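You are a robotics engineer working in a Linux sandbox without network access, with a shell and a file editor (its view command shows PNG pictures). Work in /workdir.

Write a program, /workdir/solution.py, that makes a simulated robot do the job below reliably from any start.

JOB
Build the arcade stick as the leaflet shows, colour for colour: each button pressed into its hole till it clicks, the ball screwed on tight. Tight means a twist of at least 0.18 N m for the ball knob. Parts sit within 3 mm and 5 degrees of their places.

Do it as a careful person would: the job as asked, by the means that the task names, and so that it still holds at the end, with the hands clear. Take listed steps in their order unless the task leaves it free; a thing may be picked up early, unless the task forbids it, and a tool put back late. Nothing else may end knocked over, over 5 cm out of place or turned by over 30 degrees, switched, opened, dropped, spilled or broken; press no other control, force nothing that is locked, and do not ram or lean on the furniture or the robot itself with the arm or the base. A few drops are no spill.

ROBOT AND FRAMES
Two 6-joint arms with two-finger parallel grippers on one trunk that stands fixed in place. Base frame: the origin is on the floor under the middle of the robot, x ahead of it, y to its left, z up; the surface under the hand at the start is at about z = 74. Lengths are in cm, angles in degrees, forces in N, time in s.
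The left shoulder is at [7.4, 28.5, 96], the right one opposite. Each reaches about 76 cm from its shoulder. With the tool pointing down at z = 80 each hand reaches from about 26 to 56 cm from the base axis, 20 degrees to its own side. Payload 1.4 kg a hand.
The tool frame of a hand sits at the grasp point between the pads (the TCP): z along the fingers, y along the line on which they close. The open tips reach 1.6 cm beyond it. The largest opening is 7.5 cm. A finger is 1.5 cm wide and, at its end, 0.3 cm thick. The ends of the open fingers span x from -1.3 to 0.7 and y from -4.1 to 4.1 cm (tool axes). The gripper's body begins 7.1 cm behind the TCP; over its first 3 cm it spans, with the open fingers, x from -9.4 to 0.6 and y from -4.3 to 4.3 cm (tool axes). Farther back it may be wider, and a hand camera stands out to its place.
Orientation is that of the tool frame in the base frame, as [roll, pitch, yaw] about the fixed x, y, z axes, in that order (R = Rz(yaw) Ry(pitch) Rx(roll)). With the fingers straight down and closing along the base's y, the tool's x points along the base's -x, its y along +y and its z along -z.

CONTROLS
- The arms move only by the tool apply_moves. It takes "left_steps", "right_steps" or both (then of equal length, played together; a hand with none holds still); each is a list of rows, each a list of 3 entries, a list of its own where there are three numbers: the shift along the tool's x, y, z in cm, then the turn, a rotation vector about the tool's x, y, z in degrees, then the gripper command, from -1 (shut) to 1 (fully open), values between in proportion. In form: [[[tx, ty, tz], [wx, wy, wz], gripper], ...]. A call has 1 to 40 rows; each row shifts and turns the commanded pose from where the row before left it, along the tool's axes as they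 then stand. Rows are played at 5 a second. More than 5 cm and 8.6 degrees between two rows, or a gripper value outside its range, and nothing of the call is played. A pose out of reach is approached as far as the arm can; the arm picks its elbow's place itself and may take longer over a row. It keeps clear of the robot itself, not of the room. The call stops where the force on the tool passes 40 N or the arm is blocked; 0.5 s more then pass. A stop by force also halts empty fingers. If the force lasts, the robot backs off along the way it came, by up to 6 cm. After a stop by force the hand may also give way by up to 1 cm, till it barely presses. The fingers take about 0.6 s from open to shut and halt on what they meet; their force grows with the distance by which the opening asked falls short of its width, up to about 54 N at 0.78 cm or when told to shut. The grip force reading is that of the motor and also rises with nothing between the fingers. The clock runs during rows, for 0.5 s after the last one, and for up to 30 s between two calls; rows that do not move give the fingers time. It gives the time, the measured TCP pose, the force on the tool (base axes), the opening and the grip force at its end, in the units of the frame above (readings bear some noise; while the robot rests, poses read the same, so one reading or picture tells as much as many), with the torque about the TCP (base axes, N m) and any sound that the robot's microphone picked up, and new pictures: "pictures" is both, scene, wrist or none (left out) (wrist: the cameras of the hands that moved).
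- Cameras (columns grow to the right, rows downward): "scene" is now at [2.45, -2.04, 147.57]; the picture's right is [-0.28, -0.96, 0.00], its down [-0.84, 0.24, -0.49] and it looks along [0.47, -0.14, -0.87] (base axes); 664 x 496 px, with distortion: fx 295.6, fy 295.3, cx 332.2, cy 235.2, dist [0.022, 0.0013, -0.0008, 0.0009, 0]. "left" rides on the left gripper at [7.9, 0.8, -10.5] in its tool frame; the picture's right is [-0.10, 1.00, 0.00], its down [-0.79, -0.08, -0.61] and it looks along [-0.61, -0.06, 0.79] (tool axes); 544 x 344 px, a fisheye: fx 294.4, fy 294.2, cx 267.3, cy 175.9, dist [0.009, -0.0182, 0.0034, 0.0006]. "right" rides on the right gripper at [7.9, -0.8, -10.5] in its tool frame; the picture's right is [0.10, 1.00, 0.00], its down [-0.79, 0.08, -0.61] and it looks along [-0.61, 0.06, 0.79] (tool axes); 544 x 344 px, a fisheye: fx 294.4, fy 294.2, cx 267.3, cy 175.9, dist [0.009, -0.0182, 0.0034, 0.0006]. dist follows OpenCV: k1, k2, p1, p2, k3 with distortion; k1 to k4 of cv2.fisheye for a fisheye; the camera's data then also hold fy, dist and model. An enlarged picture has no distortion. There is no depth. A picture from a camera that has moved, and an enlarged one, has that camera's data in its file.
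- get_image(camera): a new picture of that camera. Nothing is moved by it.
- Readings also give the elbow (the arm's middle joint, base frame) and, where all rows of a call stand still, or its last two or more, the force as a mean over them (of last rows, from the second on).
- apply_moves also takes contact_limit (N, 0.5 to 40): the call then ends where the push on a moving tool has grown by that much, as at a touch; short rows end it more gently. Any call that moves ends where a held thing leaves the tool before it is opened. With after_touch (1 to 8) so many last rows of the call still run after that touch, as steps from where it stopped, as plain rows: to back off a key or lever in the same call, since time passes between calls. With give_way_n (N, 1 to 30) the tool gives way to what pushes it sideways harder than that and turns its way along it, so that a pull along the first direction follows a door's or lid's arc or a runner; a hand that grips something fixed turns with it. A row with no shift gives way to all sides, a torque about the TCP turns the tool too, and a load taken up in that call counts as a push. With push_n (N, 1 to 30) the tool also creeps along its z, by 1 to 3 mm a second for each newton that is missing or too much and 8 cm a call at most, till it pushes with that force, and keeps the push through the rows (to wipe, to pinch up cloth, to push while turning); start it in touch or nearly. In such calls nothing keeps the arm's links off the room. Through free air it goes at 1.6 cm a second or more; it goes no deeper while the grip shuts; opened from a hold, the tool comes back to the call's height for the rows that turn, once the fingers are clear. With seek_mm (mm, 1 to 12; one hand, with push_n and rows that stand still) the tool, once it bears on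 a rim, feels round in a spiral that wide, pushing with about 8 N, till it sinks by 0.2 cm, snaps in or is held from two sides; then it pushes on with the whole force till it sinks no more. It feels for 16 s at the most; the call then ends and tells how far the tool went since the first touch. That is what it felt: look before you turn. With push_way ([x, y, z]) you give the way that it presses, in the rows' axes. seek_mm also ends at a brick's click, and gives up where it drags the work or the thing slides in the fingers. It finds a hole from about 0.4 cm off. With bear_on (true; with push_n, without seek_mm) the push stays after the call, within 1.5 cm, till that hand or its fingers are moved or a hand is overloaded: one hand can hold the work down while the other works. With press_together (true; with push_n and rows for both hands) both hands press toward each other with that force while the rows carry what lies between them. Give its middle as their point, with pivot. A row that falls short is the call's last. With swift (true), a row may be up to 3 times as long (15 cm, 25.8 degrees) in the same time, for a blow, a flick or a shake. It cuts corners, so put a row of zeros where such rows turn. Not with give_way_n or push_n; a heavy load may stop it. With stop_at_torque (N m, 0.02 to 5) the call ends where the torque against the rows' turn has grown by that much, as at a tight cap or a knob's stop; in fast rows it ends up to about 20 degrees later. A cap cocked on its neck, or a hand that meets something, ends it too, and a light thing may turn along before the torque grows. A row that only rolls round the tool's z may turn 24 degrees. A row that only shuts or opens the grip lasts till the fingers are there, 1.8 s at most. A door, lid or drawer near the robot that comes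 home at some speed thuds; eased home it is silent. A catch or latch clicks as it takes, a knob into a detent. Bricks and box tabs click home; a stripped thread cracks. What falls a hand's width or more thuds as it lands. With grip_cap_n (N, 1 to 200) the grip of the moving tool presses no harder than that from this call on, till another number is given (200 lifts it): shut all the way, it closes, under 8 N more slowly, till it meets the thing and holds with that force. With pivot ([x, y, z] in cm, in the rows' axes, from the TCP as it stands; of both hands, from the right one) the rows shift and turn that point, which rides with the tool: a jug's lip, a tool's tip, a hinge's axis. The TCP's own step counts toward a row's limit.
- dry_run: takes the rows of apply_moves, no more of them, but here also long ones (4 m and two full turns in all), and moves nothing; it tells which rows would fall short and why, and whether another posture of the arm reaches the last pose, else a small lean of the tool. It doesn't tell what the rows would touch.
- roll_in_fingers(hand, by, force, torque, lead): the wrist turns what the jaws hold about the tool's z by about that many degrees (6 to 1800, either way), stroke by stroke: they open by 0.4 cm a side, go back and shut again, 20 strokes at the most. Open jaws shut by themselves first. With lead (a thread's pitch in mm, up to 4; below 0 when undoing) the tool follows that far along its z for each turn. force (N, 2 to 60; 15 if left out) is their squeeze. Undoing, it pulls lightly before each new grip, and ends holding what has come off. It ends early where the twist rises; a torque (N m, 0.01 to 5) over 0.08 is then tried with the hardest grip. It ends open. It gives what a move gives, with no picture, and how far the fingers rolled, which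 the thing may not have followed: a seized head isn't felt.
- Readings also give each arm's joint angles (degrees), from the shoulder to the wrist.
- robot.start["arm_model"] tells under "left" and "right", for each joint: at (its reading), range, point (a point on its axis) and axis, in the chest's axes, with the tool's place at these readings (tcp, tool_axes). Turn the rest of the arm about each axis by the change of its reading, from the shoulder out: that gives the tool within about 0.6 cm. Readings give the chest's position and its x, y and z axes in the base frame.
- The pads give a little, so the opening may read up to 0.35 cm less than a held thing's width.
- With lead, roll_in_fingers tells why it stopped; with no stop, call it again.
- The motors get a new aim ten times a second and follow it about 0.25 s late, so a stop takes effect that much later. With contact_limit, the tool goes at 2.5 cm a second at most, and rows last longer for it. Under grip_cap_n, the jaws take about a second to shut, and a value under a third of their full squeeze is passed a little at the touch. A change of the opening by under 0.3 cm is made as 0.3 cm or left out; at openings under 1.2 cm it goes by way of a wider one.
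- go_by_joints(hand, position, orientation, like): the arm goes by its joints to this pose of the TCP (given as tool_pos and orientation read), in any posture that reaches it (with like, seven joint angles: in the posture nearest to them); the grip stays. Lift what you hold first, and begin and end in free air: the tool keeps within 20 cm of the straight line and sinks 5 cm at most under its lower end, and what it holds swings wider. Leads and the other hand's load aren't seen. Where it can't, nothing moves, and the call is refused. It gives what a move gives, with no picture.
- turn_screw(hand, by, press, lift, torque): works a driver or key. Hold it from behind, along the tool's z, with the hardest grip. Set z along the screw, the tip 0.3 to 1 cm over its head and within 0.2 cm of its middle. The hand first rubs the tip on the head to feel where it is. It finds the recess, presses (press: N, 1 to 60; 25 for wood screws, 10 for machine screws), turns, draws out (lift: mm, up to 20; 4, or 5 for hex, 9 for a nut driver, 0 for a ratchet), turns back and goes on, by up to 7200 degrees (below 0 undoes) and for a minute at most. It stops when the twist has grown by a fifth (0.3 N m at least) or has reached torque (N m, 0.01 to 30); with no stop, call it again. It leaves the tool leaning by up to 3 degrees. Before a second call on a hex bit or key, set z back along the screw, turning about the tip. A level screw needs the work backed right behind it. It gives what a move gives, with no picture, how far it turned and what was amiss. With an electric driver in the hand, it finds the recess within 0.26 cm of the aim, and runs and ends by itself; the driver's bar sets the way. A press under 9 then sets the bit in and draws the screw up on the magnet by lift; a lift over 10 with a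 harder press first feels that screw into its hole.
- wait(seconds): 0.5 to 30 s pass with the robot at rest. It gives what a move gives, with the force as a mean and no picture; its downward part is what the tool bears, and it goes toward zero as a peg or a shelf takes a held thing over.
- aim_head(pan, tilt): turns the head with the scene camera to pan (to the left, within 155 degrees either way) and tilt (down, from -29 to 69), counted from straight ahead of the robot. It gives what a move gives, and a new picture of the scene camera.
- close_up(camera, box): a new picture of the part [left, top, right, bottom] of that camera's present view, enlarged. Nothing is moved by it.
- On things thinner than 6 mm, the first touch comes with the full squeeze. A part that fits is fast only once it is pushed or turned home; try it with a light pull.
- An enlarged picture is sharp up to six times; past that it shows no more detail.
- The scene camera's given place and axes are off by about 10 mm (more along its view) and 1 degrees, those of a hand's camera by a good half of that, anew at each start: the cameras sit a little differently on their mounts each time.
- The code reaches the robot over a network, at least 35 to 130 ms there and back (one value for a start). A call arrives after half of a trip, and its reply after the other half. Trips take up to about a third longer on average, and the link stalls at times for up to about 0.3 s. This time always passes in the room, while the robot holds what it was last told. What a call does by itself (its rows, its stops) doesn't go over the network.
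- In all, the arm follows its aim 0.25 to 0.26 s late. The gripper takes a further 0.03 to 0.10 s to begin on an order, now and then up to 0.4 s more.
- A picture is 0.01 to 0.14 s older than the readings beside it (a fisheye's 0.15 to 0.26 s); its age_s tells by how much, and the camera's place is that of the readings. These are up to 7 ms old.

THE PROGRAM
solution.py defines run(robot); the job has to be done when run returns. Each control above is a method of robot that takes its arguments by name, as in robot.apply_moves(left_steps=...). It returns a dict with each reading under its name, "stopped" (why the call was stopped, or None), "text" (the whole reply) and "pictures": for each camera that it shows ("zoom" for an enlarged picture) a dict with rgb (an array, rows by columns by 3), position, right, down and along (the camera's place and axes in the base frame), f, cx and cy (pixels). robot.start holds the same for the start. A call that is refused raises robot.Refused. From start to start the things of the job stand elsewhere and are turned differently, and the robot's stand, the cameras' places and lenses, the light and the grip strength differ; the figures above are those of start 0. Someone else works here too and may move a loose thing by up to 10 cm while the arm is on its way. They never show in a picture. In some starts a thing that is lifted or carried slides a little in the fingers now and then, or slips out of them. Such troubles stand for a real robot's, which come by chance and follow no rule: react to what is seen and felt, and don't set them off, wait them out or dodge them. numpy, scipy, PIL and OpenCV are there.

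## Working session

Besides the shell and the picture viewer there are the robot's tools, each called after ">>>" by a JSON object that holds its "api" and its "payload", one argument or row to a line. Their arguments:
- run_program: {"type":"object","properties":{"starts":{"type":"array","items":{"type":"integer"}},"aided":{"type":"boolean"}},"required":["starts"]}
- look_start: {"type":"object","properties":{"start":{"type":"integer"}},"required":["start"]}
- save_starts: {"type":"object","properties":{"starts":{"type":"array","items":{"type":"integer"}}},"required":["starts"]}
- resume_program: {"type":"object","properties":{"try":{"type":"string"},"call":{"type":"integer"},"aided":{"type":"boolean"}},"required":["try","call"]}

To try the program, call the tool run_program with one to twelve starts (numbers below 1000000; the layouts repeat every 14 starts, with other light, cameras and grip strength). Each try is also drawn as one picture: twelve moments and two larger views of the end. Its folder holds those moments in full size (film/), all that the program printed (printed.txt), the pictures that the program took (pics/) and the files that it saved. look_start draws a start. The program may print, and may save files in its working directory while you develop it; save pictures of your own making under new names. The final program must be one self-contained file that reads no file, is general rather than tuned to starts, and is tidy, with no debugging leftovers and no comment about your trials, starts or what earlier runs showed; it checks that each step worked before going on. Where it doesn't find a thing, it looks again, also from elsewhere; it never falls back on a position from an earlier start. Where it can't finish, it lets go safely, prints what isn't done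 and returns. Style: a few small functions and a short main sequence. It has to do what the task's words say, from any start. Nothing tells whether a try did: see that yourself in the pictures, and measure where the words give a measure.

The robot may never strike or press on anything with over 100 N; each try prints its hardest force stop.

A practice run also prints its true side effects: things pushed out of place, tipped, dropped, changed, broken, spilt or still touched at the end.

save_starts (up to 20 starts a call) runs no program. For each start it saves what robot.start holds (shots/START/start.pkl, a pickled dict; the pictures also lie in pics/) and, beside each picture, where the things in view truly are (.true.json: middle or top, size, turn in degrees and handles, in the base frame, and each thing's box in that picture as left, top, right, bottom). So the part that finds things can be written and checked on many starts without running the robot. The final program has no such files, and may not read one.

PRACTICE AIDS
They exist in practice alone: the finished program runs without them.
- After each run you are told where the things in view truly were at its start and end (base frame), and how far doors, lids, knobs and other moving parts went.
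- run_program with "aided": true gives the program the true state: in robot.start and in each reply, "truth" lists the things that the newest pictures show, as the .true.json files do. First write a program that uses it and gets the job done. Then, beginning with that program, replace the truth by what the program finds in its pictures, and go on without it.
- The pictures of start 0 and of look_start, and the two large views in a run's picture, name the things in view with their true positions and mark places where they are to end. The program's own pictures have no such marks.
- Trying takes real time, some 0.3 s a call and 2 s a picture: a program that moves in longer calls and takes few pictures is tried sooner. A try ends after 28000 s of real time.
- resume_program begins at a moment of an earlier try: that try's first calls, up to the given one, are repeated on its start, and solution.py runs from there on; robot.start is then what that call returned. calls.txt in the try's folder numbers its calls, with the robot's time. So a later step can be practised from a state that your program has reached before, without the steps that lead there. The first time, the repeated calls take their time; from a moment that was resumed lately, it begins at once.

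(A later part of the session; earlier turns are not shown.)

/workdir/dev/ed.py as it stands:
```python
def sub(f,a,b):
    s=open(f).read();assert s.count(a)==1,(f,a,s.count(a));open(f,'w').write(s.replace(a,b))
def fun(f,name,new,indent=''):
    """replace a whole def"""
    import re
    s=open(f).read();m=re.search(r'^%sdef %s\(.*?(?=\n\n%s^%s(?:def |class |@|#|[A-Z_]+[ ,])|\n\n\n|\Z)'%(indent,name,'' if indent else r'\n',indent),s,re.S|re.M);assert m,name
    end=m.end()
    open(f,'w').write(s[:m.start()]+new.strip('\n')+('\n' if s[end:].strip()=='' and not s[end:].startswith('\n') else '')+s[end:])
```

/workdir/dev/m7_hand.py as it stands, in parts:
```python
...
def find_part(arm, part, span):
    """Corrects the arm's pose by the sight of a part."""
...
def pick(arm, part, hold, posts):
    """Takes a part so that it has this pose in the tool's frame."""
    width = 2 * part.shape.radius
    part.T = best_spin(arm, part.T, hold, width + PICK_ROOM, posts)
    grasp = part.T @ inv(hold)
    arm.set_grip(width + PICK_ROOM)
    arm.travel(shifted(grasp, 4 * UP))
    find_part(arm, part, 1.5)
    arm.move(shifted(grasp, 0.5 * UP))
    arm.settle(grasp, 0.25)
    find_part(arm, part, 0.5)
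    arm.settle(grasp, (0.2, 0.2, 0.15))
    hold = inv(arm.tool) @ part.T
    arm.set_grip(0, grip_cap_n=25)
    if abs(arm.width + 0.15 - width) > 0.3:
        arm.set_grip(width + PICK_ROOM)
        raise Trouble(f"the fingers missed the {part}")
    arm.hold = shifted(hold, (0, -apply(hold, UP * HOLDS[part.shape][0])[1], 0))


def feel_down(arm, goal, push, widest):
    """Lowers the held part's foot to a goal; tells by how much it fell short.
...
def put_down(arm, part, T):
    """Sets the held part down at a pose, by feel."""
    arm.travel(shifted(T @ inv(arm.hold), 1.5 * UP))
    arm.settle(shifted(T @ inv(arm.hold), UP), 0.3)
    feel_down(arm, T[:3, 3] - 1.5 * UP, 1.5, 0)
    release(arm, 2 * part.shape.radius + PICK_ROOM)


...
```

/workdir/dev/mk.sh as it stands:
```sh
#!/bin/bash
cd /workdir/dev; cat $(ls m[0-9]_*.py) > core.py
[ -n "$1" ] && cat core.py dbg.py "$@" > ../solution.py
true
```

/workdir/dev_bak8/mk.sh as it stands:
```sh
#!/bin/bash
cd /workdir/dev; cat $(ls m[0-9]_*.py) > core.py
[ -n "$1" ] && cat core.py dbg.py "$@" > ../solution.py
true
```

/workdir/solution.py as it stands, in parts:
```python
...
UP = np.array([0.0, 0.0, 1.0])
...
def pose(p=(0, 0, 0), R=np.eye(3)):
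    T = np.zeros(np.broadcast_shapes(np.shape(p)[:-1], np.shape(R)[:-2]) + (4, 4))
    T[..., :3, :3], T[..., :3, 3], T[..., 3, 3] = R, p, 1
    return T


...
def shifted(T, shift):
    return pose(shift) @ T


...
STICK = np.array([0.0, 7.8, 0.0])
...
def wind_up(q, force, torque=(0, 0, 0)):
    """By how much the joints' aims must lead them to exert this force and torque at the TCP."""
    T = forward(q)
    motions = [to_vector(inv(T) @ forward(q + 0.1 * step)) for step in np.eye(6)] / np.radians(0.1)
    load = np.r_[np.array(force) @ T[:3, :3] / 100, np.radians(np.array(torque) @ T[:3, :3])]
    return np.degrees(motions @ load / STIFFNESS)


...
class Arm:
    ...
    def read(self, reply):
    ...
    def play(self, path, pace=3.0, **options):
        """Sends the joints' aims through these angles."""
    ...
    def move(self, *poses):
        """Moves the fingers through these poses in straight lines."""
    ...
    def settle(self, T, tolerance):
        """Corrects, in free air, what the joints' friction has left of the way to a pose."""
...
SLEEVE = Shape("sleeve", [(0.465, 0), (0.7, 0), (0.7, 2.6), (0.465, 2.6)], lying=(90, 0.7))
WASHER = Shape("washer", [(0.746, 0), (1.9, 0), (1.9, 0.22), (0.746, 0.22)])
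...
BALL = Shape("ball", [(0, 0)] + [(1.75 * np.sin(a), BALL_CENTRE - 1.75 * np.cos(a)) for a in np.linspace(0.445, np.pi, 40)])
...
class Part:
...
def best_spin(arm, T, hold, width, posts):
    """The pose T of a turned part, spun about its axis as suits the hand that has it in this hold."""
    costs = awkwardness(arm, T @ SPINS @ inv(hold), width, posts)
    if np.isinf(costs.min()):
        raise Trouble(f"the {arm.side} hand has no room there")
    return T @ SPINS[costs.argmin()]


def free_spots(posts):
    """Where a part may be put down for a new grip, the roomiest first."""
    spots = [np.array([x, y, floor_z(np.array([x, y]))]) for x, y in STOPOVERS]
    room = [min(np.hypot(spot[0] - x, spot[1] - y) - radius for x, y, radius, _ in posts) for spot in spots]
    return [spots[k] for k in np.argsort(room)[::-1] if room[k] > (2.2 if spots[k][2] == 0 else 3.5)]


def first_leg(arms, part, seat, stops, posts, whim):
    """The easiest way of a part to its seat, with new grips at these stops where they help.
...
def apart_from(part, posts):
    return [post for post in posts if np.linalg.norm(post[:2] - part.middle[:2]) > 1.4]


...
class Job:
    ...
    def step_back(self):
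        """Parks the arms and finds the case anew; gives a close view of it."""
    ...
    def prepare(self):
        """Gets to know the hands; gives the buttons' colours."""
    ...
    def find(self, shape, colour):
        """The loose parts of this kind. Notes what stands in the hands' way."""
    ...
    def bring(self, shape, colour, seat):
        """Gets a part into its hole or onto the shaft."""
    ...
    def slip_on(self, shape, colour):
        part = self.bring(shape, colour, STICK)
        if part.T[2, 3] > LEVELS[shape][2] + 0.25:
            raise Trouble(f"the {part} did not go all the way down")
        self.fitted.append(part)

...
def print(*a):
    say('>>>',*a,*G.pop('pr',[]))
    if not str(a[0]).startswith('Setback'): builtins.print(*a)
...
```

```bash
cd /workdir/dev; cat > x.py <<'E'
from ed import *
sub('m7_hand.py','''    arm.move(shifted(grasp, 0.5 * UP))
    arm.settle(grasp, 0.25)
    find_part(arm, part, 0.5)
    arm.settle(grasp, (0.2, 0.2, 0.15))
    hold = inv''','''    if part.shape is WASHER:  # its last stretch goes by feel: where it lies flat, the fingertips meet the ground
        grasp = shifted(grasp, 0.9 * UP)
    arm.move(shifted(grasp, 0.5 * UP))
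    arm.settle(grasp, 0.25)
    find_part(arm, part, 0.5)
    arm.settle(grasp, (0.2, 0.2, 0.15))
    arm.hold = hold
    if part.shape is WASHER and feel_down(arm, part.T[:3, 3], 1.5, 0) > 0.15:
        arm.play([arm.sent + wind_up(arm.q, -2 * UP)])
    hold = inv''')
E
python3 x.py; cat > e24.py <<'E'
def main(robot):
    j=Job(robot);j.prepare()
    j.slip_on(SLEEVE,'blue')
    j.step_back();parts=j.find(WASHER,'orange')
    spots=[s for s in free_spots(j.posts) if s[2]<0 and s[0]>-27][:6]
    c,arm,hold,T,stop=first_leg(j.arms,parts[0],STICK,[pose(s) for s in spots],apart_from(parts[0],j.posts),0)
    part=Part(WASHER,'orange',T);P=apart_from(part,j.posts);pick(arm,part,hold,P);arm.offset=np.eye(4)
    for s in spots:
        try: stop=best_spin(arm,pose(s+UP*.8),arm.hold,5.5,P);break
        except Trouble: pass
    put_down(arm,part,stop)
    j.slip_on(WASHER,'orange');print('washer on')
    j.bore=UP;j.bring(BALL,'blue',STICK);print('on');j.step_back()
E
./mk.sh e24.py; python3 -c "import ast;ast.parse(open('../solution.py').read())"
```

```text
(no output)
```

>>> {"api": "run_program", "payload": {
  "starts": [86,93,88,70,71,76],
  "aided": true
}}

```text
start 86: the program ran to its end; ended at 580 s after 409 calls; force stops 0; side effects: none; picture: runs/041_start86/film.png
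truly, at the start (base frame, cm): arcade stick case middle [63.6, -0.6, 79.2], turned -89.0 degrees; shaft sleeve middle [43.1, 4.1, 75.3], turned -152.0 degrees; dust washer middle [56.6, 23.3, 75.8], turned -89.0 degrees; arcade button middle [63.6, -24.8, 76.3], turned -22.0 degrees; arcade button middle [37.3, 15.1, 75.4], turned 60.0 degrees; arcade button middle [39.4, -4.3, 75.4], turned 156.0 degrees; arcade button middle [35.9, 6.1, 75.4], turned -23.0 degrees; arcade button middle [55.5, -22.0, 76.3], turned -103.0 degrees; arcade button middle [49.6, 2.4, 76.3], turned -89.0 degrees; arcade button middle [42.9, 22.7, 75.4], turned 4.0 degrees; arcade button middle [49.6, -23.2, 76.3], turned 144.0 degrees; ball knob middle [35.9, -18.2, 75.7], turned -122.0 degrees; arcade stick work board middle [62.8, -0.6, 74.8], turned -89.0 degrees
truly, at the end (base frame, cm): arcade stick case middle [63.6, -0.6, 79.2], turned -89.0 degrees; shaft sleeve middle [63.6, 7.2, 81.2], turned -112.0 degrees; dust washer middle [63.6, 7.1, 80.0], turned -112.0 degrees; arcade button middle [63.6, -24.8, 76.3], turned -22.0 degrees; arcade button middle [37.3, 15.1, 75.4], turned 60.0 degrees; arcade button middle [39.4, -4.3, 75.4], turned 156.0 degrees; arcade button middle [35.9, 6.1, 75.4], turned -23.0 degrees; arcade button middle [55.5, -22.0, 76.3], turned -103.0 degrees; arcade button middle [49.6, 2.4, 76.3], turned -89.0 degrees; arcade button middle [42.9, 22.7, 75.4], turned 4.0 degrees; arcade button middle [49.7, -23.2, 76.3], turned 144.0 degrees; ball knob middle [63.5, 7.2, 84.7], turned 143.0 degrees
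washer on
on

start 93: the program ran to its end; ended at 439 s after 496 calls; force stops 0; side effects: none; picture: runs/041_start93/film.png
truly, at the start (base frame, cm): arcade stick case middle [68.2, 9.6, 79.2], turned -90.0 degrees; shaft sleeve middle [46.4, 8.6, 75.3], turned -119.0 degrees; dust washer middle [61.4, 33.6, 75.8], turned -90.0 degrees; arcade button middle [41.5, -10.4, 75.4], turned -82.0 degrees; arcade button middle [37.8, 26.2, 75.4], turned -25.0 degrees; arcade button middle [45.5, 3.9, 75.4], turned 93.0 degrees; arcade button middle [44.0, 13.5, 75.4], turned 172.0 degrees; arcade button middle [62.9, -17.3, 76.3], turned -154.0 degrees; arcade button middle [54.2, 12.7, 76.3], turned -90.0 degrees; arcade button middle [37.5, 10.6, 75.4], turned 129.0 degrees; arcade button middle [47.4, -6.6, 75.4], turned -49.0 degrees; ball knob middle [65.6, -10.2, 76.6], turned 26.0 degrees
truly, at the end (base frame, cm): arcade stick case middle [68.3, 9.6, 79.2], turned -90.0 degrees; shaft sleeve middle [68.3, 17.4, 81.2], turned -123.0 degrees; dust washer middle [68.3, 17.4, 82.2], turned -116.0 degrees; arcade button middle [41.5, -10.4, 75.4], turned -82.0 degrees; arcade button middle [37.8, 26.2, 75.4], turned -25.0 degrees; arcade button middle [45.5, 3.9, 75.4], turned 93.0 degrees; arcade button middle [44.0, 13.5, 75.4], turned 172.0 degrees; arcade button middle [62.9, -17.3, 76.3], turned -154.0 degrees; arcade button middle [54.2, 12.7, 76.3], turned -90.0 degrees; arcade button middle [37.5, 10.6, 75.4], turned 129.0 degrees; arcade button middle [47.4, -6.6, 75.4], turned -49.0 degrees; ball knob middle [65.6, -10.2, 76.6], turned 26.0 degrees
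Traceback (most recent call last):
  File "solution.py", line 1541, in run
    try: main(Spy(robot))
         ~~~~^^^^^^^^^^^^
  File "solution.py", line 1555, in main
    j.slip_on(WASHER,'orange');print('washer on')
    ~~~~~~~~~^^^^^^^^^^^^^^^^^
  File "solution.py", line 1398, in slip_on
    part = self.bring(shape, colour, STICK)
  File "solution.py", line 1469, in g
    r=f(*a,**k)
  File "solution.py", line 1384, in bring
    raise Trouble(f"the {colour} {shape.name} could not be fitted")
<run_path>.Trouble: the orange washer could not be fitted

start 88: the program ran to its end; ended at 1303 s after 889 calls; force stops 1, the hardest at 40 N; side effects: none; picture: runs/041_start88/film.png
truly, at the start (base frame, cm): arcade stick case middle [58.0, -7.0, 79.2], turned -90.0 degrees; shaft sleeve middle [39.9, 18.6, 74.7], turned 90.0 degrees; dust washer middle [51.2, 17.0, 75.8], turned -90.0 degrees; arcade button middle [32.2, -18.6, 75.4], turned 30.0 degrees; arcade button middle [45.4, 18.0, 76.3], turned -14.0 degrees; arcade button middle [32.4, -5.4, 75.4], turned -102.0 degrees; arcade button middle [35.1, -11.7, 75.4], turned 171.0 degrees; arcade button middle [37.5, -27.8, 75.4], turned -28.0 degrees; arcade button middle [36.5, 4.0, 75.4], turned 122.0 degrees; arcade button middle [35.9, 16.1, 75.4], turned 140.0 degrees; arcade button middle [44.8, -29.7, 76.3], turned 55.0 degrees; ball knob middle [56.0, -31.0, 76.6], turned -121.0 degrees; teal t-shirt middle [60.2, 37.0, 75.1], its own corners (two of the hem, then the upper outer ends) [[44.5, 32.4, 74.9], [44.5, 41.6, 75.0], [54.7, 47.0, 75.0], [54.7, 26.9, 75.0]], the middle of its top edge [41.9, 37.0, 74.2], 28% lying open; arcade stick work board middle [57.2, -7.0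, 74.8], turned -90.0 degrees
truly, at the end (base frame, cm): arcade stick case middle [58.1, -7.0, 79.2], turned -90.0 degrees; shaft sleeve middle [58.1, 0.8, 81.2], turned 7.0 degrees; dust washer middle [58.1, 0.7, 80.0], turned -137.0 degrees; arcade button middle [32.2, -18.6, 75.4], turned 30.0 degrees; arcade button middle [45.5, 18.0, 76.3], turned -13.0 degrees; arcade button middle [32.4, -5.4, 75.4], turned -102.0 degrees; arcade button middle [35.1, -11.7, 75.4], turned 171.0 degrees; arcade button middle [37.5, -27.8, 75.4], turned -28.0 degrees; arcade button middle [36.5, 4.0, 75.4], turned 122.0 degrees; arcade button middle [35.9, 16.1, 75.4], turned 140.0 degrees; arcade button middle [44.9, -29.7, 76.3], turned 56.0 degrees; ball knob middle [45.5, -7.1, 76.6], turned -98.0 degrees; arcade stick work board middle [57.3, -7.0, 74.8], turned -90.0 degrees; arcade stick leaflet middle [85.5, -7.0, 87.3], turned -90.0 degrees; teal t-shirt middle [60.2, 37.0, 75.1], its own corners (two of the hem, then the upper outer ends) [[44.5, 32.4, 74.9], [44.5, 41.6, 75.0], [54.7, 47.0, 75.0], [54.7, 26.9, 75.0]], the middle of its top edge [41.9, 37.0, 74.2], 28% lying open
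washer on
Traceback (most recent call last):
  File "solution.py", line 1541, in run
    try: main(Spy(robot))
         ~~~~^^^^^^^^^^^^
  File "solution.py", line 1556, in main
    j.bore=UP;j.bring(BALL,'blue',STICK);print('on');j.step_back()
              ~~~~~~~^^^^^^^^^^^^^^^^^^^
  File "solution.py", line 1469, in g
    r=f(*a,**k)
  File "solution.py", line 1384, in bring
    raise Trouble(f"the {colour} {shape.name} could not be fitted")
<run_path>.Trouble: the blue ball could not be fitted

start 70: the program ran to its end; ended at 559 s after 388 calls; force stops 0; side effects: none; picture: runs/041_start70/film.png
truly, at the start (base frame, cm): arcade stick case middle [58.0, -12.0, 79.2], turned -90.0 degrees; shaft sleeve middle [39.8, 0.3, 75.3], turned -46.0 degrees; dust washer middle [51.2, 12.0, 75.8], turned -90.0 degrees; arcade button middle [52.1, -38.9, 76.3], turned -165.0 degrees; arcade button middle [32.5, -2.1, 75.4], turned -154.0 degrees; arcade button middle [35.3, -16.0, 75.4], turned 177.0 degrees; arcade button middle [32.7, -8.4, 75.4], turned -164.0 degrees; arcade button middle [43.4, -42.2, 75.4], turned -12.0 degrees; arcade button middle [32.9, 16.4, 75.4], turned -71.0 degrees; arcade button middle [31.0, 6.2, 75.4], turned 93.0 degrees; arcade button middle [34.7, -37.7, 75.4], turned 161.0 degrees; ball knob middle [35.6, -27.7, 75.7], turned -142.0 degrees; arcade stick work board middle [57.2, -12.0, 74.8], turned -90.0 degrees
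truly, at the end (base frame, cm): arcade stick case middle [58.0, -12.0, 79.2], turned -90.0 degrees; shaft sleeve middle [58.0, -4.2, 81.2], turned -31.0 degrees; dust washer middle [58.0, -4.2, 80.0], turned -120.0 degrees; arcade button middle [52.1, -38.9, 76.3], turned -165.0 degrees; arcade button middle [32.5, -2.1, 75.4], turned -154.0 degrees; arcade button middle [35.3, -16.0, 75.4], turned 177.0 degrees; arcade button middle [32.7, -8.4, 75.4], turned -164.0 degrees; arcade button middle [43.4, -42.2, 75.4], turned -12.0 degrees; arcade button middle [32.9, 16.4, 75.4], turned -71.0 degrees; arcade button middle [31.0, 6.2, 75.4], turned 93.0 degrees; arcade button middle [34.7, -37.7, 75.4], turned 161.0 degrees; ball knob middle [58.0, -4.2, 84.7], turned -119.0 degrees; teal t-shirt middle [59.7, 31.6, 75.0], its own corners (two of the hem, then the upper outer ends) [[43.9, 27.3, 74.8], [44.0, 36.6, 75.0], [54.3, 41.8, 75.0], [53.9, 21.8, 74.9]], the middle of its top edge [41.4, 31.9, 74.2], 29% lying open
washer on
on

start 71: the program ran to its end; ended at 477 s after 360 calls; force stops 0; side effects: none; picture: runs/041_start71/film.png
truly, at the start (base frame, cm): arcade stick case middle [58.0, -7.0, 79.2], turned -90.0 degrees; shaft sleeve middle [26.9, 2.3, 75.3], turned -164.0 degrees; dust washer middle [51.2, 17.0, 75.8], turned -90.0 degrees; arcade button middle [35.7, -29.3, 75.4], turned 176.0 degrees; arcade button middle [44.0, 15.1, 76.3], turned -90.0 degrees; arcade button middle [33.6, -11.8, 75.4], turned 115.0 degrees; arcade button middle [34.6, -3.9, 75.4], turned -37.0 degrees; arcade button middle [42.5, -26.7, 76.3], turned -148.0 degrees; arcade button middle [29.2, 15.2, 75.4], turned 95.0 degrees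; arcade button middle [35.2, 4.2, 75.4], turned 62.0 degrees; arcade button middle [36.4, -21.6, 75.4], turned 81.0 degrees; ball knob middle [41.0, -39.5, 75.7], turned 51.0 degrees; arcade stick work board middle [57.2, -7.0, 74.8], turned -90.0 degrees
truly, at the end (base frame, cm): arcade stick case middle [58.0, -7.0, 79.2], turned -90.0 degrees; shaft sleeve middle [58.0, 0.8, 81.2], turned -116.0 degrees; dust washer middle [58.0, 0.8, 80.0], turned -102.0 degrees; arcade button middle [35.7, -29.3, 75.4], turned 176.0 degrees; arcade button middle [44.0, 15.0, 76.3], turned -90.0 degrees; arcade button middle [33.6, -11.8, 75.4], turned 115.0 degrees; arcade button middle [34.6, -3.9, 75.4], turned -37.0 degrees; arcade button middle [42.5, -26.7, 76.3], turned -148.0 degrees; arcade button middle [29.2, 15.2, 75.4], turned 95.0 degrees; arcade button middle [35.2, 4.2, 75.4], turned 62.0 degrees; arcade button middle [36.4, -21.6, 75.4], turned 81.0 degrees; ball knob middle [58.0, 0.8, 84.7], turned 24.0 degrees; teal t-shirt middle [60.2, 37.0, 75.1], its own corners (two of the hem, then the upper outer ends) [[44.5, 32.4, 74.9], [44.5, 41.6, 75.0], [54.7, 47.0, 75.0], [54.7, 26.9, 75.0]], the middle of its top edge [41.9, 37.0, 74.2], 28% lying open
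washer on
on

start 76: the program ran to its end; ended at 506 s after 366 calls; force stops 0; side effects: none; picture: runs/041_start76/film.png
truly, at the start (base frame, cm): arcade stick case middle [63.0, -2.0, 79.2], turned -90.0 degrees; shaft sleeve middle [50.6, -1.4, 76.2], turned 1.0 degrees; dust washer middle [56.2, 22.0, 75.8], turned -90.0 degrees; arcade button middle [37.8, -14.7, 75.4], turned -171.0 degrees; arcade button middle [30.0, 8.1, 75.4], turned -73.0 degrees; arcade button middle [49.0, -5.1, 76.3], turned -90.0 degrees; arcade button middle [48.1, 19.5, 76.3], turned -34.0 degrees; arcade button middle [40.3, -20.5, 75.4], turned -114.0 degrees; arcade button middle [42.3, 0.8, 75.4], turned -99.0 degrees; arcade button middle [35.5, 4.8, 75.4], turned 176.0 degrees; arcade button middle [49.3, -26.8, 76.3], turned -166.0 degrees; ball knob middle [56.4, -26.8, 76.6], turned 156.0 degrees; arcade stick work board middle [62.2, -2.0, 74.8], turned -90.0 degrees
truly, at the end (base frame, cm): arcade stick case middle [63.0, -2.0, 79.2], turned -90.0 degrees; shaft sleeve middle [63.0, 5.8, 81.2], turned 60.0 degrees; dust washer middle [62.9, 5.8, 80.0], turned -130.0 degrees; arcade button middle [31.7, -14.6, 75.4], turned -170.0 degrees; arcade button middle [30.0, 8.1, 75.4], turned -73.0 degrees; arcade button middle [49.0, -5.2, 76.3], turned -90.0 degrees; arcade button middle [48.1, 19.5, 76.3], turned -34.0 degrees; arcade button middle [40.3, -20.5, 75.4], turned -114.0 degrees; arcade button middle [42.3, 0.8, 75.4], turned -99.0 degrees; arcade button middle [35.5, 4.8, 75.4], turned 176.0 degrees; arcade button middle [49.3, -26.8, 76.3], turned -166.0 degrees; ball knob middle [63.0, 5.8, 84.7], turned 113.0 degrees
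washer on
on
```

```bash
cd /workdir/runs; for s in 93 86 70 71 76 88; do echo "## $s"; awk '/== blue ball/{exit} /washer/{f=1} f' 041_start$s/dbg.txt | grep -E "plan|>>>|feel|find_hold|picked|none.*find_part|!!" | cut -c1-150 | head -$([ $s = 93 ] && echo 22 || echo 11); done
```

```text
## 93
    feel 0.07 5 foot [ 0.   -0.06  0.06] | 1.0(0.5) 0.6(0.4) 0.3(0.5) 0.1(0.6)
    picked tool [-7.49 23.89 -3.27] dq [-0.21  0.68 -0.06 -0.2   0.33 -0.16] F [-1.1, 0.5, 1.3] w 3.66 22.4
    feel 1.41 12 foot [0.59 0.05 1.54] | 2.5(0.8) 2.3(0.5) 1.9(0.4) 1.6(0.9) 1.5(0.9) 1.4(1.2) 1.4(3.7) 1.4(4.8) 1.4(4.8,0.5:2) 1.4(4.4,1:1) 1.4(4.6,1
  plan left lean 40 from [-19.48  23.73  -5.2 ] to None
    feel 0.65 8 foot [0.04 0.05 0.74] | 0.7(0.6) 0.7(0.6) 0.7(0.6) 0.7(0.5) 0.7(0.5,0.5:8) 0.7(0.4,1:8) 0.7(0.5,1.5:7)
    picked tool [-20.27  23.78  -3.53] dq [0.42 1.36 0.27 1.35 0.   0.39] F [-0.7, -0.4, 4.5] w 3.7 22.5
    k19 find_hold orange washer OK 1.00 1.00 [0.14 8.08 6.61] d [-0.    0.02 -0.05] tilt 1.0 (array([0.2, 8. , 6.5]), 1, -106.0)
    k21 find_hold orange washer OK 0.99 0.97 [0.   7.76 4.48] d [ 0. -0. -0.] tilt 0.6 (array([0.1, 7.7, 4.4]), 1, -106.0)
    feel 0.74 30 foot [-0.03  0.03  0.87] | 2.8(0.6) 2.9(0.8) 2.4(1.0) 2.3(0.9) 2.0(0.6) 2.0(1.6) 1.5(0.7) 1.5(0.9) 1.4(2.6) 1.2(3.1) 1.2(3.4) 1.2(3.0
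>>> Setback: no loose orange washer is in sight. 2:6[-19.5  23.8  -5. ]
>>> Setback: no loose orange washer is in sight.
>>> Setback: no loose orange washer is in sight.
>>> Setback: no loose orange washer is in sight.
>>> Setback: no loose orange washer is in sight.
>>> Setback: no loose orange washer is in sight.
>>> Setback: no loose orange washer is in sight.
>>> Setback: no loose orange washer is in sight.
>>> Setback: no loose orange washer is in sight.
>>> Setback: no loose orange washer is in sight.
>>> Setback: no loose orange washer is in sight.
>>> Setback: no loose orange washer is in sight.
>>> Setback: no loose orange washer is in sight.
## 86
    feel -0.08 4 foot [-0.03 -0.15 -0.04] | 0.4(2.3) 0.2(2.0) -0.1(1.9)
    picked tool [-7.51 23.98 -3.36] dq [-0.08  0.62  0.3  -0.41  0.13 -0.12] F [-0.1, -0.2, 3.1] w 3.69 24.6
    feel 1.34 13 foot [ 0.21 -0.36  1.56] | 2.3(0.3) 2.2(1.4) 2.1(3.5) 1.5(0.8) 1.4(0.8) 1.4(0.8) 1.4(1.5) 1.4(2.0,0.5:3) 1.4(1.9,1:3) 1.3(1.5,1.5:5) 
  plan left lean 36 from [-13.4  -12.23  -4.3 ] to None
    feel 0.58 8 foot [ 0.05 -0.12  0.67] | 0.8(1.5) 0.7(1.3) 0.6(0.9) 0.6(0.8) 0.6(0.7,0.5:3) 0.6(1.2,1:3) 0.6(1.1,1.5:3)
    picked tool [-13.84 -11.86  -2.67] dq [ 0.48  1.4   0.93  0.85 -0.44  0.16] F [-2.6, 2.9, 3.6] w 3.69 23.7
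    k19 find_hold orange washer OK 0.99 0.97 [-0.5   7.79  4.73] d [-0.04 -0.01 -0.04] tilt 1.7 (array([-0.37,  7.71,  4.6 ]), 2, -113.0)
    k21 find_hold orange washer OK 0.99 0.97 [-0.16  7.71  4.19] d [-0.    0.    0.01] tilt 0.4 (array([-0.07,  7.6 ,  4.1 ]), 0, -112.0)
    feel -0.11 20 foot [0.06 0.   0.1 ] | 2.9(1.4) 2.9(1.2) 2.9(0.2) 2.8(1.4,0.5:0) 2.7(1.8) 2.1(1.3) 2.1(1.0) 2.1(1.0) 1.8(0.8) 1.2(1.4) 1.2(1.5) 1.2
>>> washer on 2:3[-13.4 -12.3  -4.2]
## 70
    feel 0.01 3 foot [-0.1  -0.05  0.06] | 0.5(1.7) 0.0(2.3)
    picked tool [-7.43 23.55 -3.35] dq [ 0.01  0.86 -0.15  0.36  0.04  0.06] F [2.3, 2.6, 0.8] w 3.66 26.7
    feel 1.37 12 foot [0.38 0.19 1.4 ] | 2.4(0.7) 2.0(1.1) 1.8(0.5) 1.5(0.7) 1.4(0.4) 1.4(1.0) 1.4(3.8) 1.4(3.8) 1.4(3.6,0.5:4) 1.4(3.4,1:3) 1.4(3.2,1
  plan right lean 32 from [-13.23   6.16  -4.3 ] to None
    feel 0.63 8 foot [-0.01 -0.15  0.67] | 0.8(1.8) 0.7(1.8) 0.7(1.8) 0.7(1.8) 0.6(1.6,0.5:6) 0.6(1.4,1:7) 0.6(1.4,1.5:7)
    picked tool [-13.8    5.75  -2.59] dq [-0.44  1.22  0.71  0.24  0.04 -0.34] F [1.0, 0.9, 3.0] w 3.53 26.2
    k19 find_hold orange washer OK 0.99 0.97 [0.01 8.39 6.6 ] d [0.18 0.09 0.02] tilt 1.7 (array([0. , 8.4, 6.5]), 2, -120.0)
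    k21 find_hold orange washer OK 0.98 0.97 [-0.05  7.92  4.33] d [ 0. -0. -0.] tilt 0.7 (array([0. , 7.9, 4.2]), 1, -120.0)
    feel -0.18 14 foot [-0.04 -0.09 -0.19] | 2.8(1.3) 2.6(1.1) 2.4(0.9) 2.0(0.7) 2.0(0.7) 1.7(0.5) 1.5(0.6) 1.4(1.3) 1.0(0.8) 0.5(0.9) 0.5(0.6) 0.1(0.
>>> washer on 2:4[-13.4   5.9  -4.2]
## 71
    feel -0.09 5 foot [ 0.02 -0.12 -0.14] | 0.6(1.0) 0.3(0.7) 0.2(1.3) -0.1(1.2)
    picked tool [-7.36 24.01 -3.38] dq [-0.25  0.84  0.1  -0.35  0.29 -0.45] F [0.1, 0.9, 2.3] w 3.66 26.5
    feel 1.45 11 foot [ 0.42 -0.57  1.56] | 2.3(0.7) 2.1(0.6) 1.7(1.4) 1.6(0.8) 1.5(2.1) 1.6(4.6) 1.5(4.5) 1.5(4.2,0.5:4) 1.5(4.1,1:2) 1.5(3.7,1.5:2)
  plan left lean 32 from [-13.36  -6.64  -4.3 ] to None
    feel 0.59 8 foot [ 0.1  -0.07  0.71] | 0.8(0.3) 0.8(0.9) 0.7(0.9) 0.7(0.9) 0.6(1.0,0.5:4) 0.6(0.8,1:3) 0.6(0.6,1.5:5)
    picked tool [-13.78  -6.25  -2.62] dq [ 0.19  0.88  1.44 -0.07 -0.01 -0.03] F [-4.2, 4.0, 2.7] w 3.51 25.8
    k19 find_hold orange washer OK 0.98 0.97 [0.15 7.38 5.98] d [ 0.26 -0.13 -0.01] tilt 1.6 (array([0.2, 7.4, 5.9]), 2, -102.0)
    k21 find_hold orange washer OK 0.99 0.98 [-0.13  7.84  4.13] d [-0.01  0.    0.01] tilt 0.7 (array([-0.1,  7.8,  4. ]), 1, -102.0)
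    feel -0.29 27 foot [-0.02  0.1  -0.15] | 2.7(1.6) 2.7(1.0) 2.8(1.0) 2.4(0.9,0.5:-0) 2.2(1.2) 2.2(1.3) 2.0(0.4,0.5:1) 1.8(0.6) 1.8(0.5) 1.6(0.6,0.5
>>> washer on 2:3[-13.4  -6.6  -4.2]
## 76
    feel -0.08 5 foot [ 0.05  0.1  -0.06] | 0.5(1.3) 0.4(1.3) 0.1(1.2) -0.1(1.0)
    picked tool [-7.38 24.31 -3.32] dq [ 0.37  0.8  -0.   -0.22  0.06  0.41] F [-2.8, -0.3, 2.5] w 3.71 21.4
    feel 1.65 11 foot [ 0.48 -0.19  1.71] | 2.3(1.0) 1.9(1.1) 1.7(0.8) 1.7(1.8) 1.6(3.4) 1.6(3.2) 1.6(3.2) 1.6(3.0,0.5:7) 1.6(2.8,1:5) 1.7(2.9,1.5:3)
  plan left lean 36 from [-25.61  23.37  -5.2 ] to None
    feel 0.65 7 foot [-0.04  0.1   0.74] | 0.7(0.5) 0.7(0.5) 0.7(0.5) 0.7(0.9,0.5:13) 0.7(1.0,1:14) 0.7(1.2,1.5:14)
    picked tool [-26.38  23.6   -3.45] dq [ 0.65  0.75  0.28  0.85 -0.46  0.47] F [1.5, -2.2, 1.3] w 3.54 26.2
    k19 find_hold orange washer OK 0.99 0.99 [0.27 7.88 6.06] d [ 0.25 -0.12  0.08] tilt 0.2 (array([0.3, 7.8, 5.9]), 0, -130.0)
    k21 find_hold orange washer OK 0.99 0.97 [-0.01  7.68  4.6 ] d [-0. -0. -0.] tilt 0.3 (array([0. , 7.6, 4.5]), 0, -130.0)
    feel -0.38 22 foot [-0.19  0.11 -0.31] | 2.9(1.5) 2.7(1.3) 2.7(1.2) 2.7(1.6) 2.5(1.7) 2.2(1.2) 1.8(1.2) 1.7(0.8) 1.6(0.9) 1.6(0.9) 1.2(2.1,0.5:-1)
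>>> washer on 2:1[-25.8  23.5  -5. ]
## 88
    feel -0.08 5 foot [-0.1  -0.05 -0.06] | 0.7(1.5) 0.3(1.4) 0.1(0.8) -0.1(1.1)
    picked tool [-7.49 23.7  -3.35] dq [-0.21  0.66  0.09 -0.16  0.03 -0.16] F [1.2, -0.3, 2.4] w 3.56 21.0
    feel 1.45 12 foot [ 0.25 -0.39  1.48] | 2.4(1.1) 2.2(1.1) 1.8(1.5) 1.5(2.2) 1.5(2.0) 1.5(3.1) 1.5(4.0) 1.5(4.0) 1.4(3.8,0.5:3) 1.4(3.6,1:2) 1.4(3.
  plan left lean 36 from [-13.28  -0.44  -4.3 ] to None
    feel 0.59 10 foot [-0.01 -0.07  0.67] | 0.8(0.4) 0.7(0.3) 0.7(0.2) 0.7(0.2) 0.6(0.1,0.5:5) 0.7(0.2,1:5) 0.6(0.5,1.5:5) 0.6(0.4,1:6) 0.6(0.6,1.5:6)
    picked tool [-13.8   -0.04  -2.64] dq [-0.35  1.58  0.61  0.37  0.25 -0.22] F [-2.5, 3.3, 4.5] w 3.52 22.1
    k29 find_hold orange washer OK 0.99 0.99 [0.2  7.76 6.38] d [ 0.07 -0.04 -0.07] tilt 1.1 (array([0.2, 7.7, 6.3]), 1, -137.0)
    k31 find_hold orange washer OK 1.00 0.97 [-0.06  7.92  4.63] d [-0.02  0.02  0.02] tilt 0.1 (array([0. , 7.9, 4.5]), 0, -137.0)
    feel 0.05 17 foot [-0.01  0.01 -0.21] | 3.3(0.9) 2.8(1.0) 2.7(1.7) 2.3(0.5) 2.1(0.4) 2.0(0.8) 1.7(0.6) 1.7(0.3) 1.4(0.4) 1.3(0.3) 1.3(0.3) 0.8(2.3
>>> washer on 2:6[-13.4  -0.4  -4.2]
```

```bash
cd /workdir/dev; ls; wc -l m[0-9]_*.py; cat m8_job.py
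```

```text
W.pkl
ba.py
body.py
cal.pkl
core.py
dbg.py
dry.py
e10.py
e11.py
e12.py
e13.py
e14.py
e15.py
e16.py
e17.py
e18.py
e19.py
e20.py
e21.py
e22.py
e23.py
e24.py
e8.py
e9.py
ed.py
el.py
el2.py
ex.py
exp1.py
f1.py
f1p.py
f1q.py
f2.py
fitcal.py
fitcal2.py
fitprof.py
fitprof2.py
fitprof3.py
fitprof4.py
fp.py
fp2.py
fric.py
full.py
ik.py
kin.py
kv.py
lay.py
ld.py
lib0.py
lib1.py
m1_geom.py
m2_view.py
m3_arm.py
m4_shape.py
m5_scene.py
m6_plan.py
m7_hand.py
m8_job.py
mk.sh
mont.py
old_m3_arm.txt
old_m7.txt
ov.py
ov2.py
pert.py
plot.py
prof.py
reg.py
reg2.py
reg3.py
rep.py
sc1.py
sc2.py
st1.py
sv.py
t1.py
t2.py
t3.py
t5.py
t6.py
tb.py
tips.py
tips2.py
tips3.py
tips4.py
tp.py
tp2.py
trk.py
vis0.py
x.py
   83 m1_geom.py
  198 m2_view.py
  233 m3_arm.py
  215 m4_shape.py
  187 m5_scene.py
  109 m6_plan.py
  260 m7_hand.py
  143 m8_job.py
 1428 total
# ---------------------------------------------------------------- the job

def attempt(step, *arguments):
    """Tells whether a step worked."""
    try:
        step(*arguments)
    except Trouble as trouble:
        print(f"Setback: {trouble}.")
        return False
    return True


class Job:
    def __init__(self, robot):
        self.arms = [Arm(robot, side) for side in ("left", "right")]
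        self.head, self.fitted, self.posts = Head(robot), [], FIXTURES
        self.bore = -UP  # where the loose ball's bore is thought to point

    def step_back(self):
        """Parks the arms and finds the case anew; gives a close view of it."""
        for arm in self.arms:
            if not any(attempt(arm.park) for _ in range(3)):
                raise Trouble(f"the {arm.side} arm is stuck")
        view = self.head.find_case(min(len(self.fitted), len(HOLES)))
        case = inv(self.head.to_case)
        for arm in self.arms:
            arm.base = inv(pose(case[:3, 3], turn(UP * heading_of(case[:3, 0])))) @ arm.shoulder
        return view

    def prepare(self):
        """Gets to know the hands; gives the buttons' colours."""
        for arm in self.arms:
            arm.play([arm.parking])
        self.head.turn()
        self.step_back()
        colours = self.head.read_leaflet()
        for arm in self.arms:
            calibrate(arm)
            find_fingers(arm)
            arm.park()
        return colours

    def find(self, shape, colour):
        """The loose parts of this kind. Notes what stands in the hands' way."""
        for eye in (self.head, *self.arms):
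            blobs = [(score, tint, point) for score, tint, point in survey(eye)
                     if all(np.linalg.norm((point - part.middle)[:2]) > 2.4 for part in self.fitted)]
            if eye is self.head:
                self.posts = (FIXTURES + [(*point[:2], 1.9, point[2] + 1.4) for score, _, point in blobs if score > 1]
                              + [(*part.middle[:2], radius, top) for part in self.fitted[:len(HOLES)]
                                 for radius, top in ((1.6, 0.25), (1.2, 0.75))])
            parts = []
            for score, _, point in [blob for blob in blobs if blob[1] == colour][:8]:
                if (score > 1 or not parts) and (eye is self.head or floor_z(point) < 0):
                    parts += filter(None, [inspect(eye, shape, colour, point, self.bore)])
            if parts:
                return parts
        self.head.turn()
        raise Trouble(f"no loose {colour} {shape.name} is in sight")

    def seated(self, shape, colour, seat):
        """The part as it sits in its hole or on the shaft, or None."""
        view, (_, deep, home) = self.step_back(), LEVELS[shape]
        poses = [pose(seat + UP * z) for z in np.arange(home, deep + SHORTFALLS[shape] + 0.15, 0.1)]
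        T, share, tint = best_fit(view, shape, colour, poses, 0, (0,), (0.03, 0.03, 0.3, 1, 1, 1))
        return Part(shape, colour, T) if share > (0.38 if tint > 0.6 else 0.52) else None

    def carry(self, shape, colour, seat, failures):
        """Carries a part to its seat, or a stage nearer. If that fails, it puts the part back."""
        if shape is BALL and failures == 2:  # it may have rolled: turning it over brings its bore into sight
            self.bore = UP
        parts = self.find(shape, colour)
        parts = [part for part in parts if floor_z(part.middle) == 0 and failures < 3] or parts  # the panel is cleared first
        arm, hold, T, stop, part = plan(self.arms, parts, seat, self.posts, whim=2 * max(failures - 1, 0))
        part, self.posts = Part(shape, colour, T), apart_from(part, self.posts)
        pick(arm, part, hold, self.posts)
        offset, arm.offset = arm.offset, np.eye(4)
        try:
            if stop is None:
                insert(arm, part, seat, self.posts)
            else:
                put_down(arm, part, best_spin(arm, stop, arm.hold, 2 * shape.radius + PICK_ROOM, self.posts))
                self.bore = -stop[:3, 2] if shape is BALL else -UP
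        except Trouble:
            if arm.width > shape.radius:
                arm.offset = offset
                if not attempt(put_down, arm, part, part.T):
                    release(arm, OPEN)
            raise

    def bring(self, shape, colour, seat):
        """Gets a part into its hole or onto the shaft."""
        failures = 0
        for _ in range(14):
            part = self.seated(shape, colour, seat)
            if part:
                return part
            failures = 0 if attempt(self.carry, shape, colour, seat, failures) else failures + 1
        raise Trouble(f"the {colour} {shape.name} could not be fitted")

    def fit_button(self, colour, hole):
        for arm in self.arms:
            arm.sounds = ""
        for _ in range(4):
            part = self.bring(BUTTON, colour, hole)
            if any("snap" in arm.sounds for arm in self.arms):
                self.fitted.append(part)
                return
            attempt(press, self.arms, hole, self.posts)
        raise Trouble(f"the {part} did not click")

    def slip_on(self, shape, colour):
        part = self.bring(shape, colour, STICK)
        if part.T[2, 3] > LEVELS[shape][2] + 0.25:
            raise Trouble(f"the {part} did not go all the way down")
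        self.fitted.append(part)

    def fit_ball(self, colour):
        tight = False
        for _ in range(8):
            ball = self.bring(BALL, colour, STICK)
            if tight and ball.T[2, 3] < LEVELS[BALL][2] + 0.25:
                self.fitted.append(ball)
                return
            tight = attempt(screw, self.arms, ball, self.posts)
        raise Trouble("the ball could not be screwed tight")


def run(robot):
    job = Job(robot)
    try:
        for colour, hole in zip(job.prepare(), HOLES):
            job.fit_button(colour, hole)
        job.slip_on(SLEEVE, "blue")
        job.slip_on(WASHER, "orange")
        job.bring(SLEEVE, "blue", STICK)  # in case the washer has drawn it off
        job.fit_ball("blue")
        print("The arcade stick is built.")
    except Trouble as trouble:
        parts = [f"button {k + 1}" for k in range(len(HOLES))] + ["sleeve", "washer", "ball"]
        print(f"Given up, as {trouble}. Not done: {', '.join(parts[len(job.fitted):])}.")
        for arm in job.arms:
            attempt(arm.park)
```

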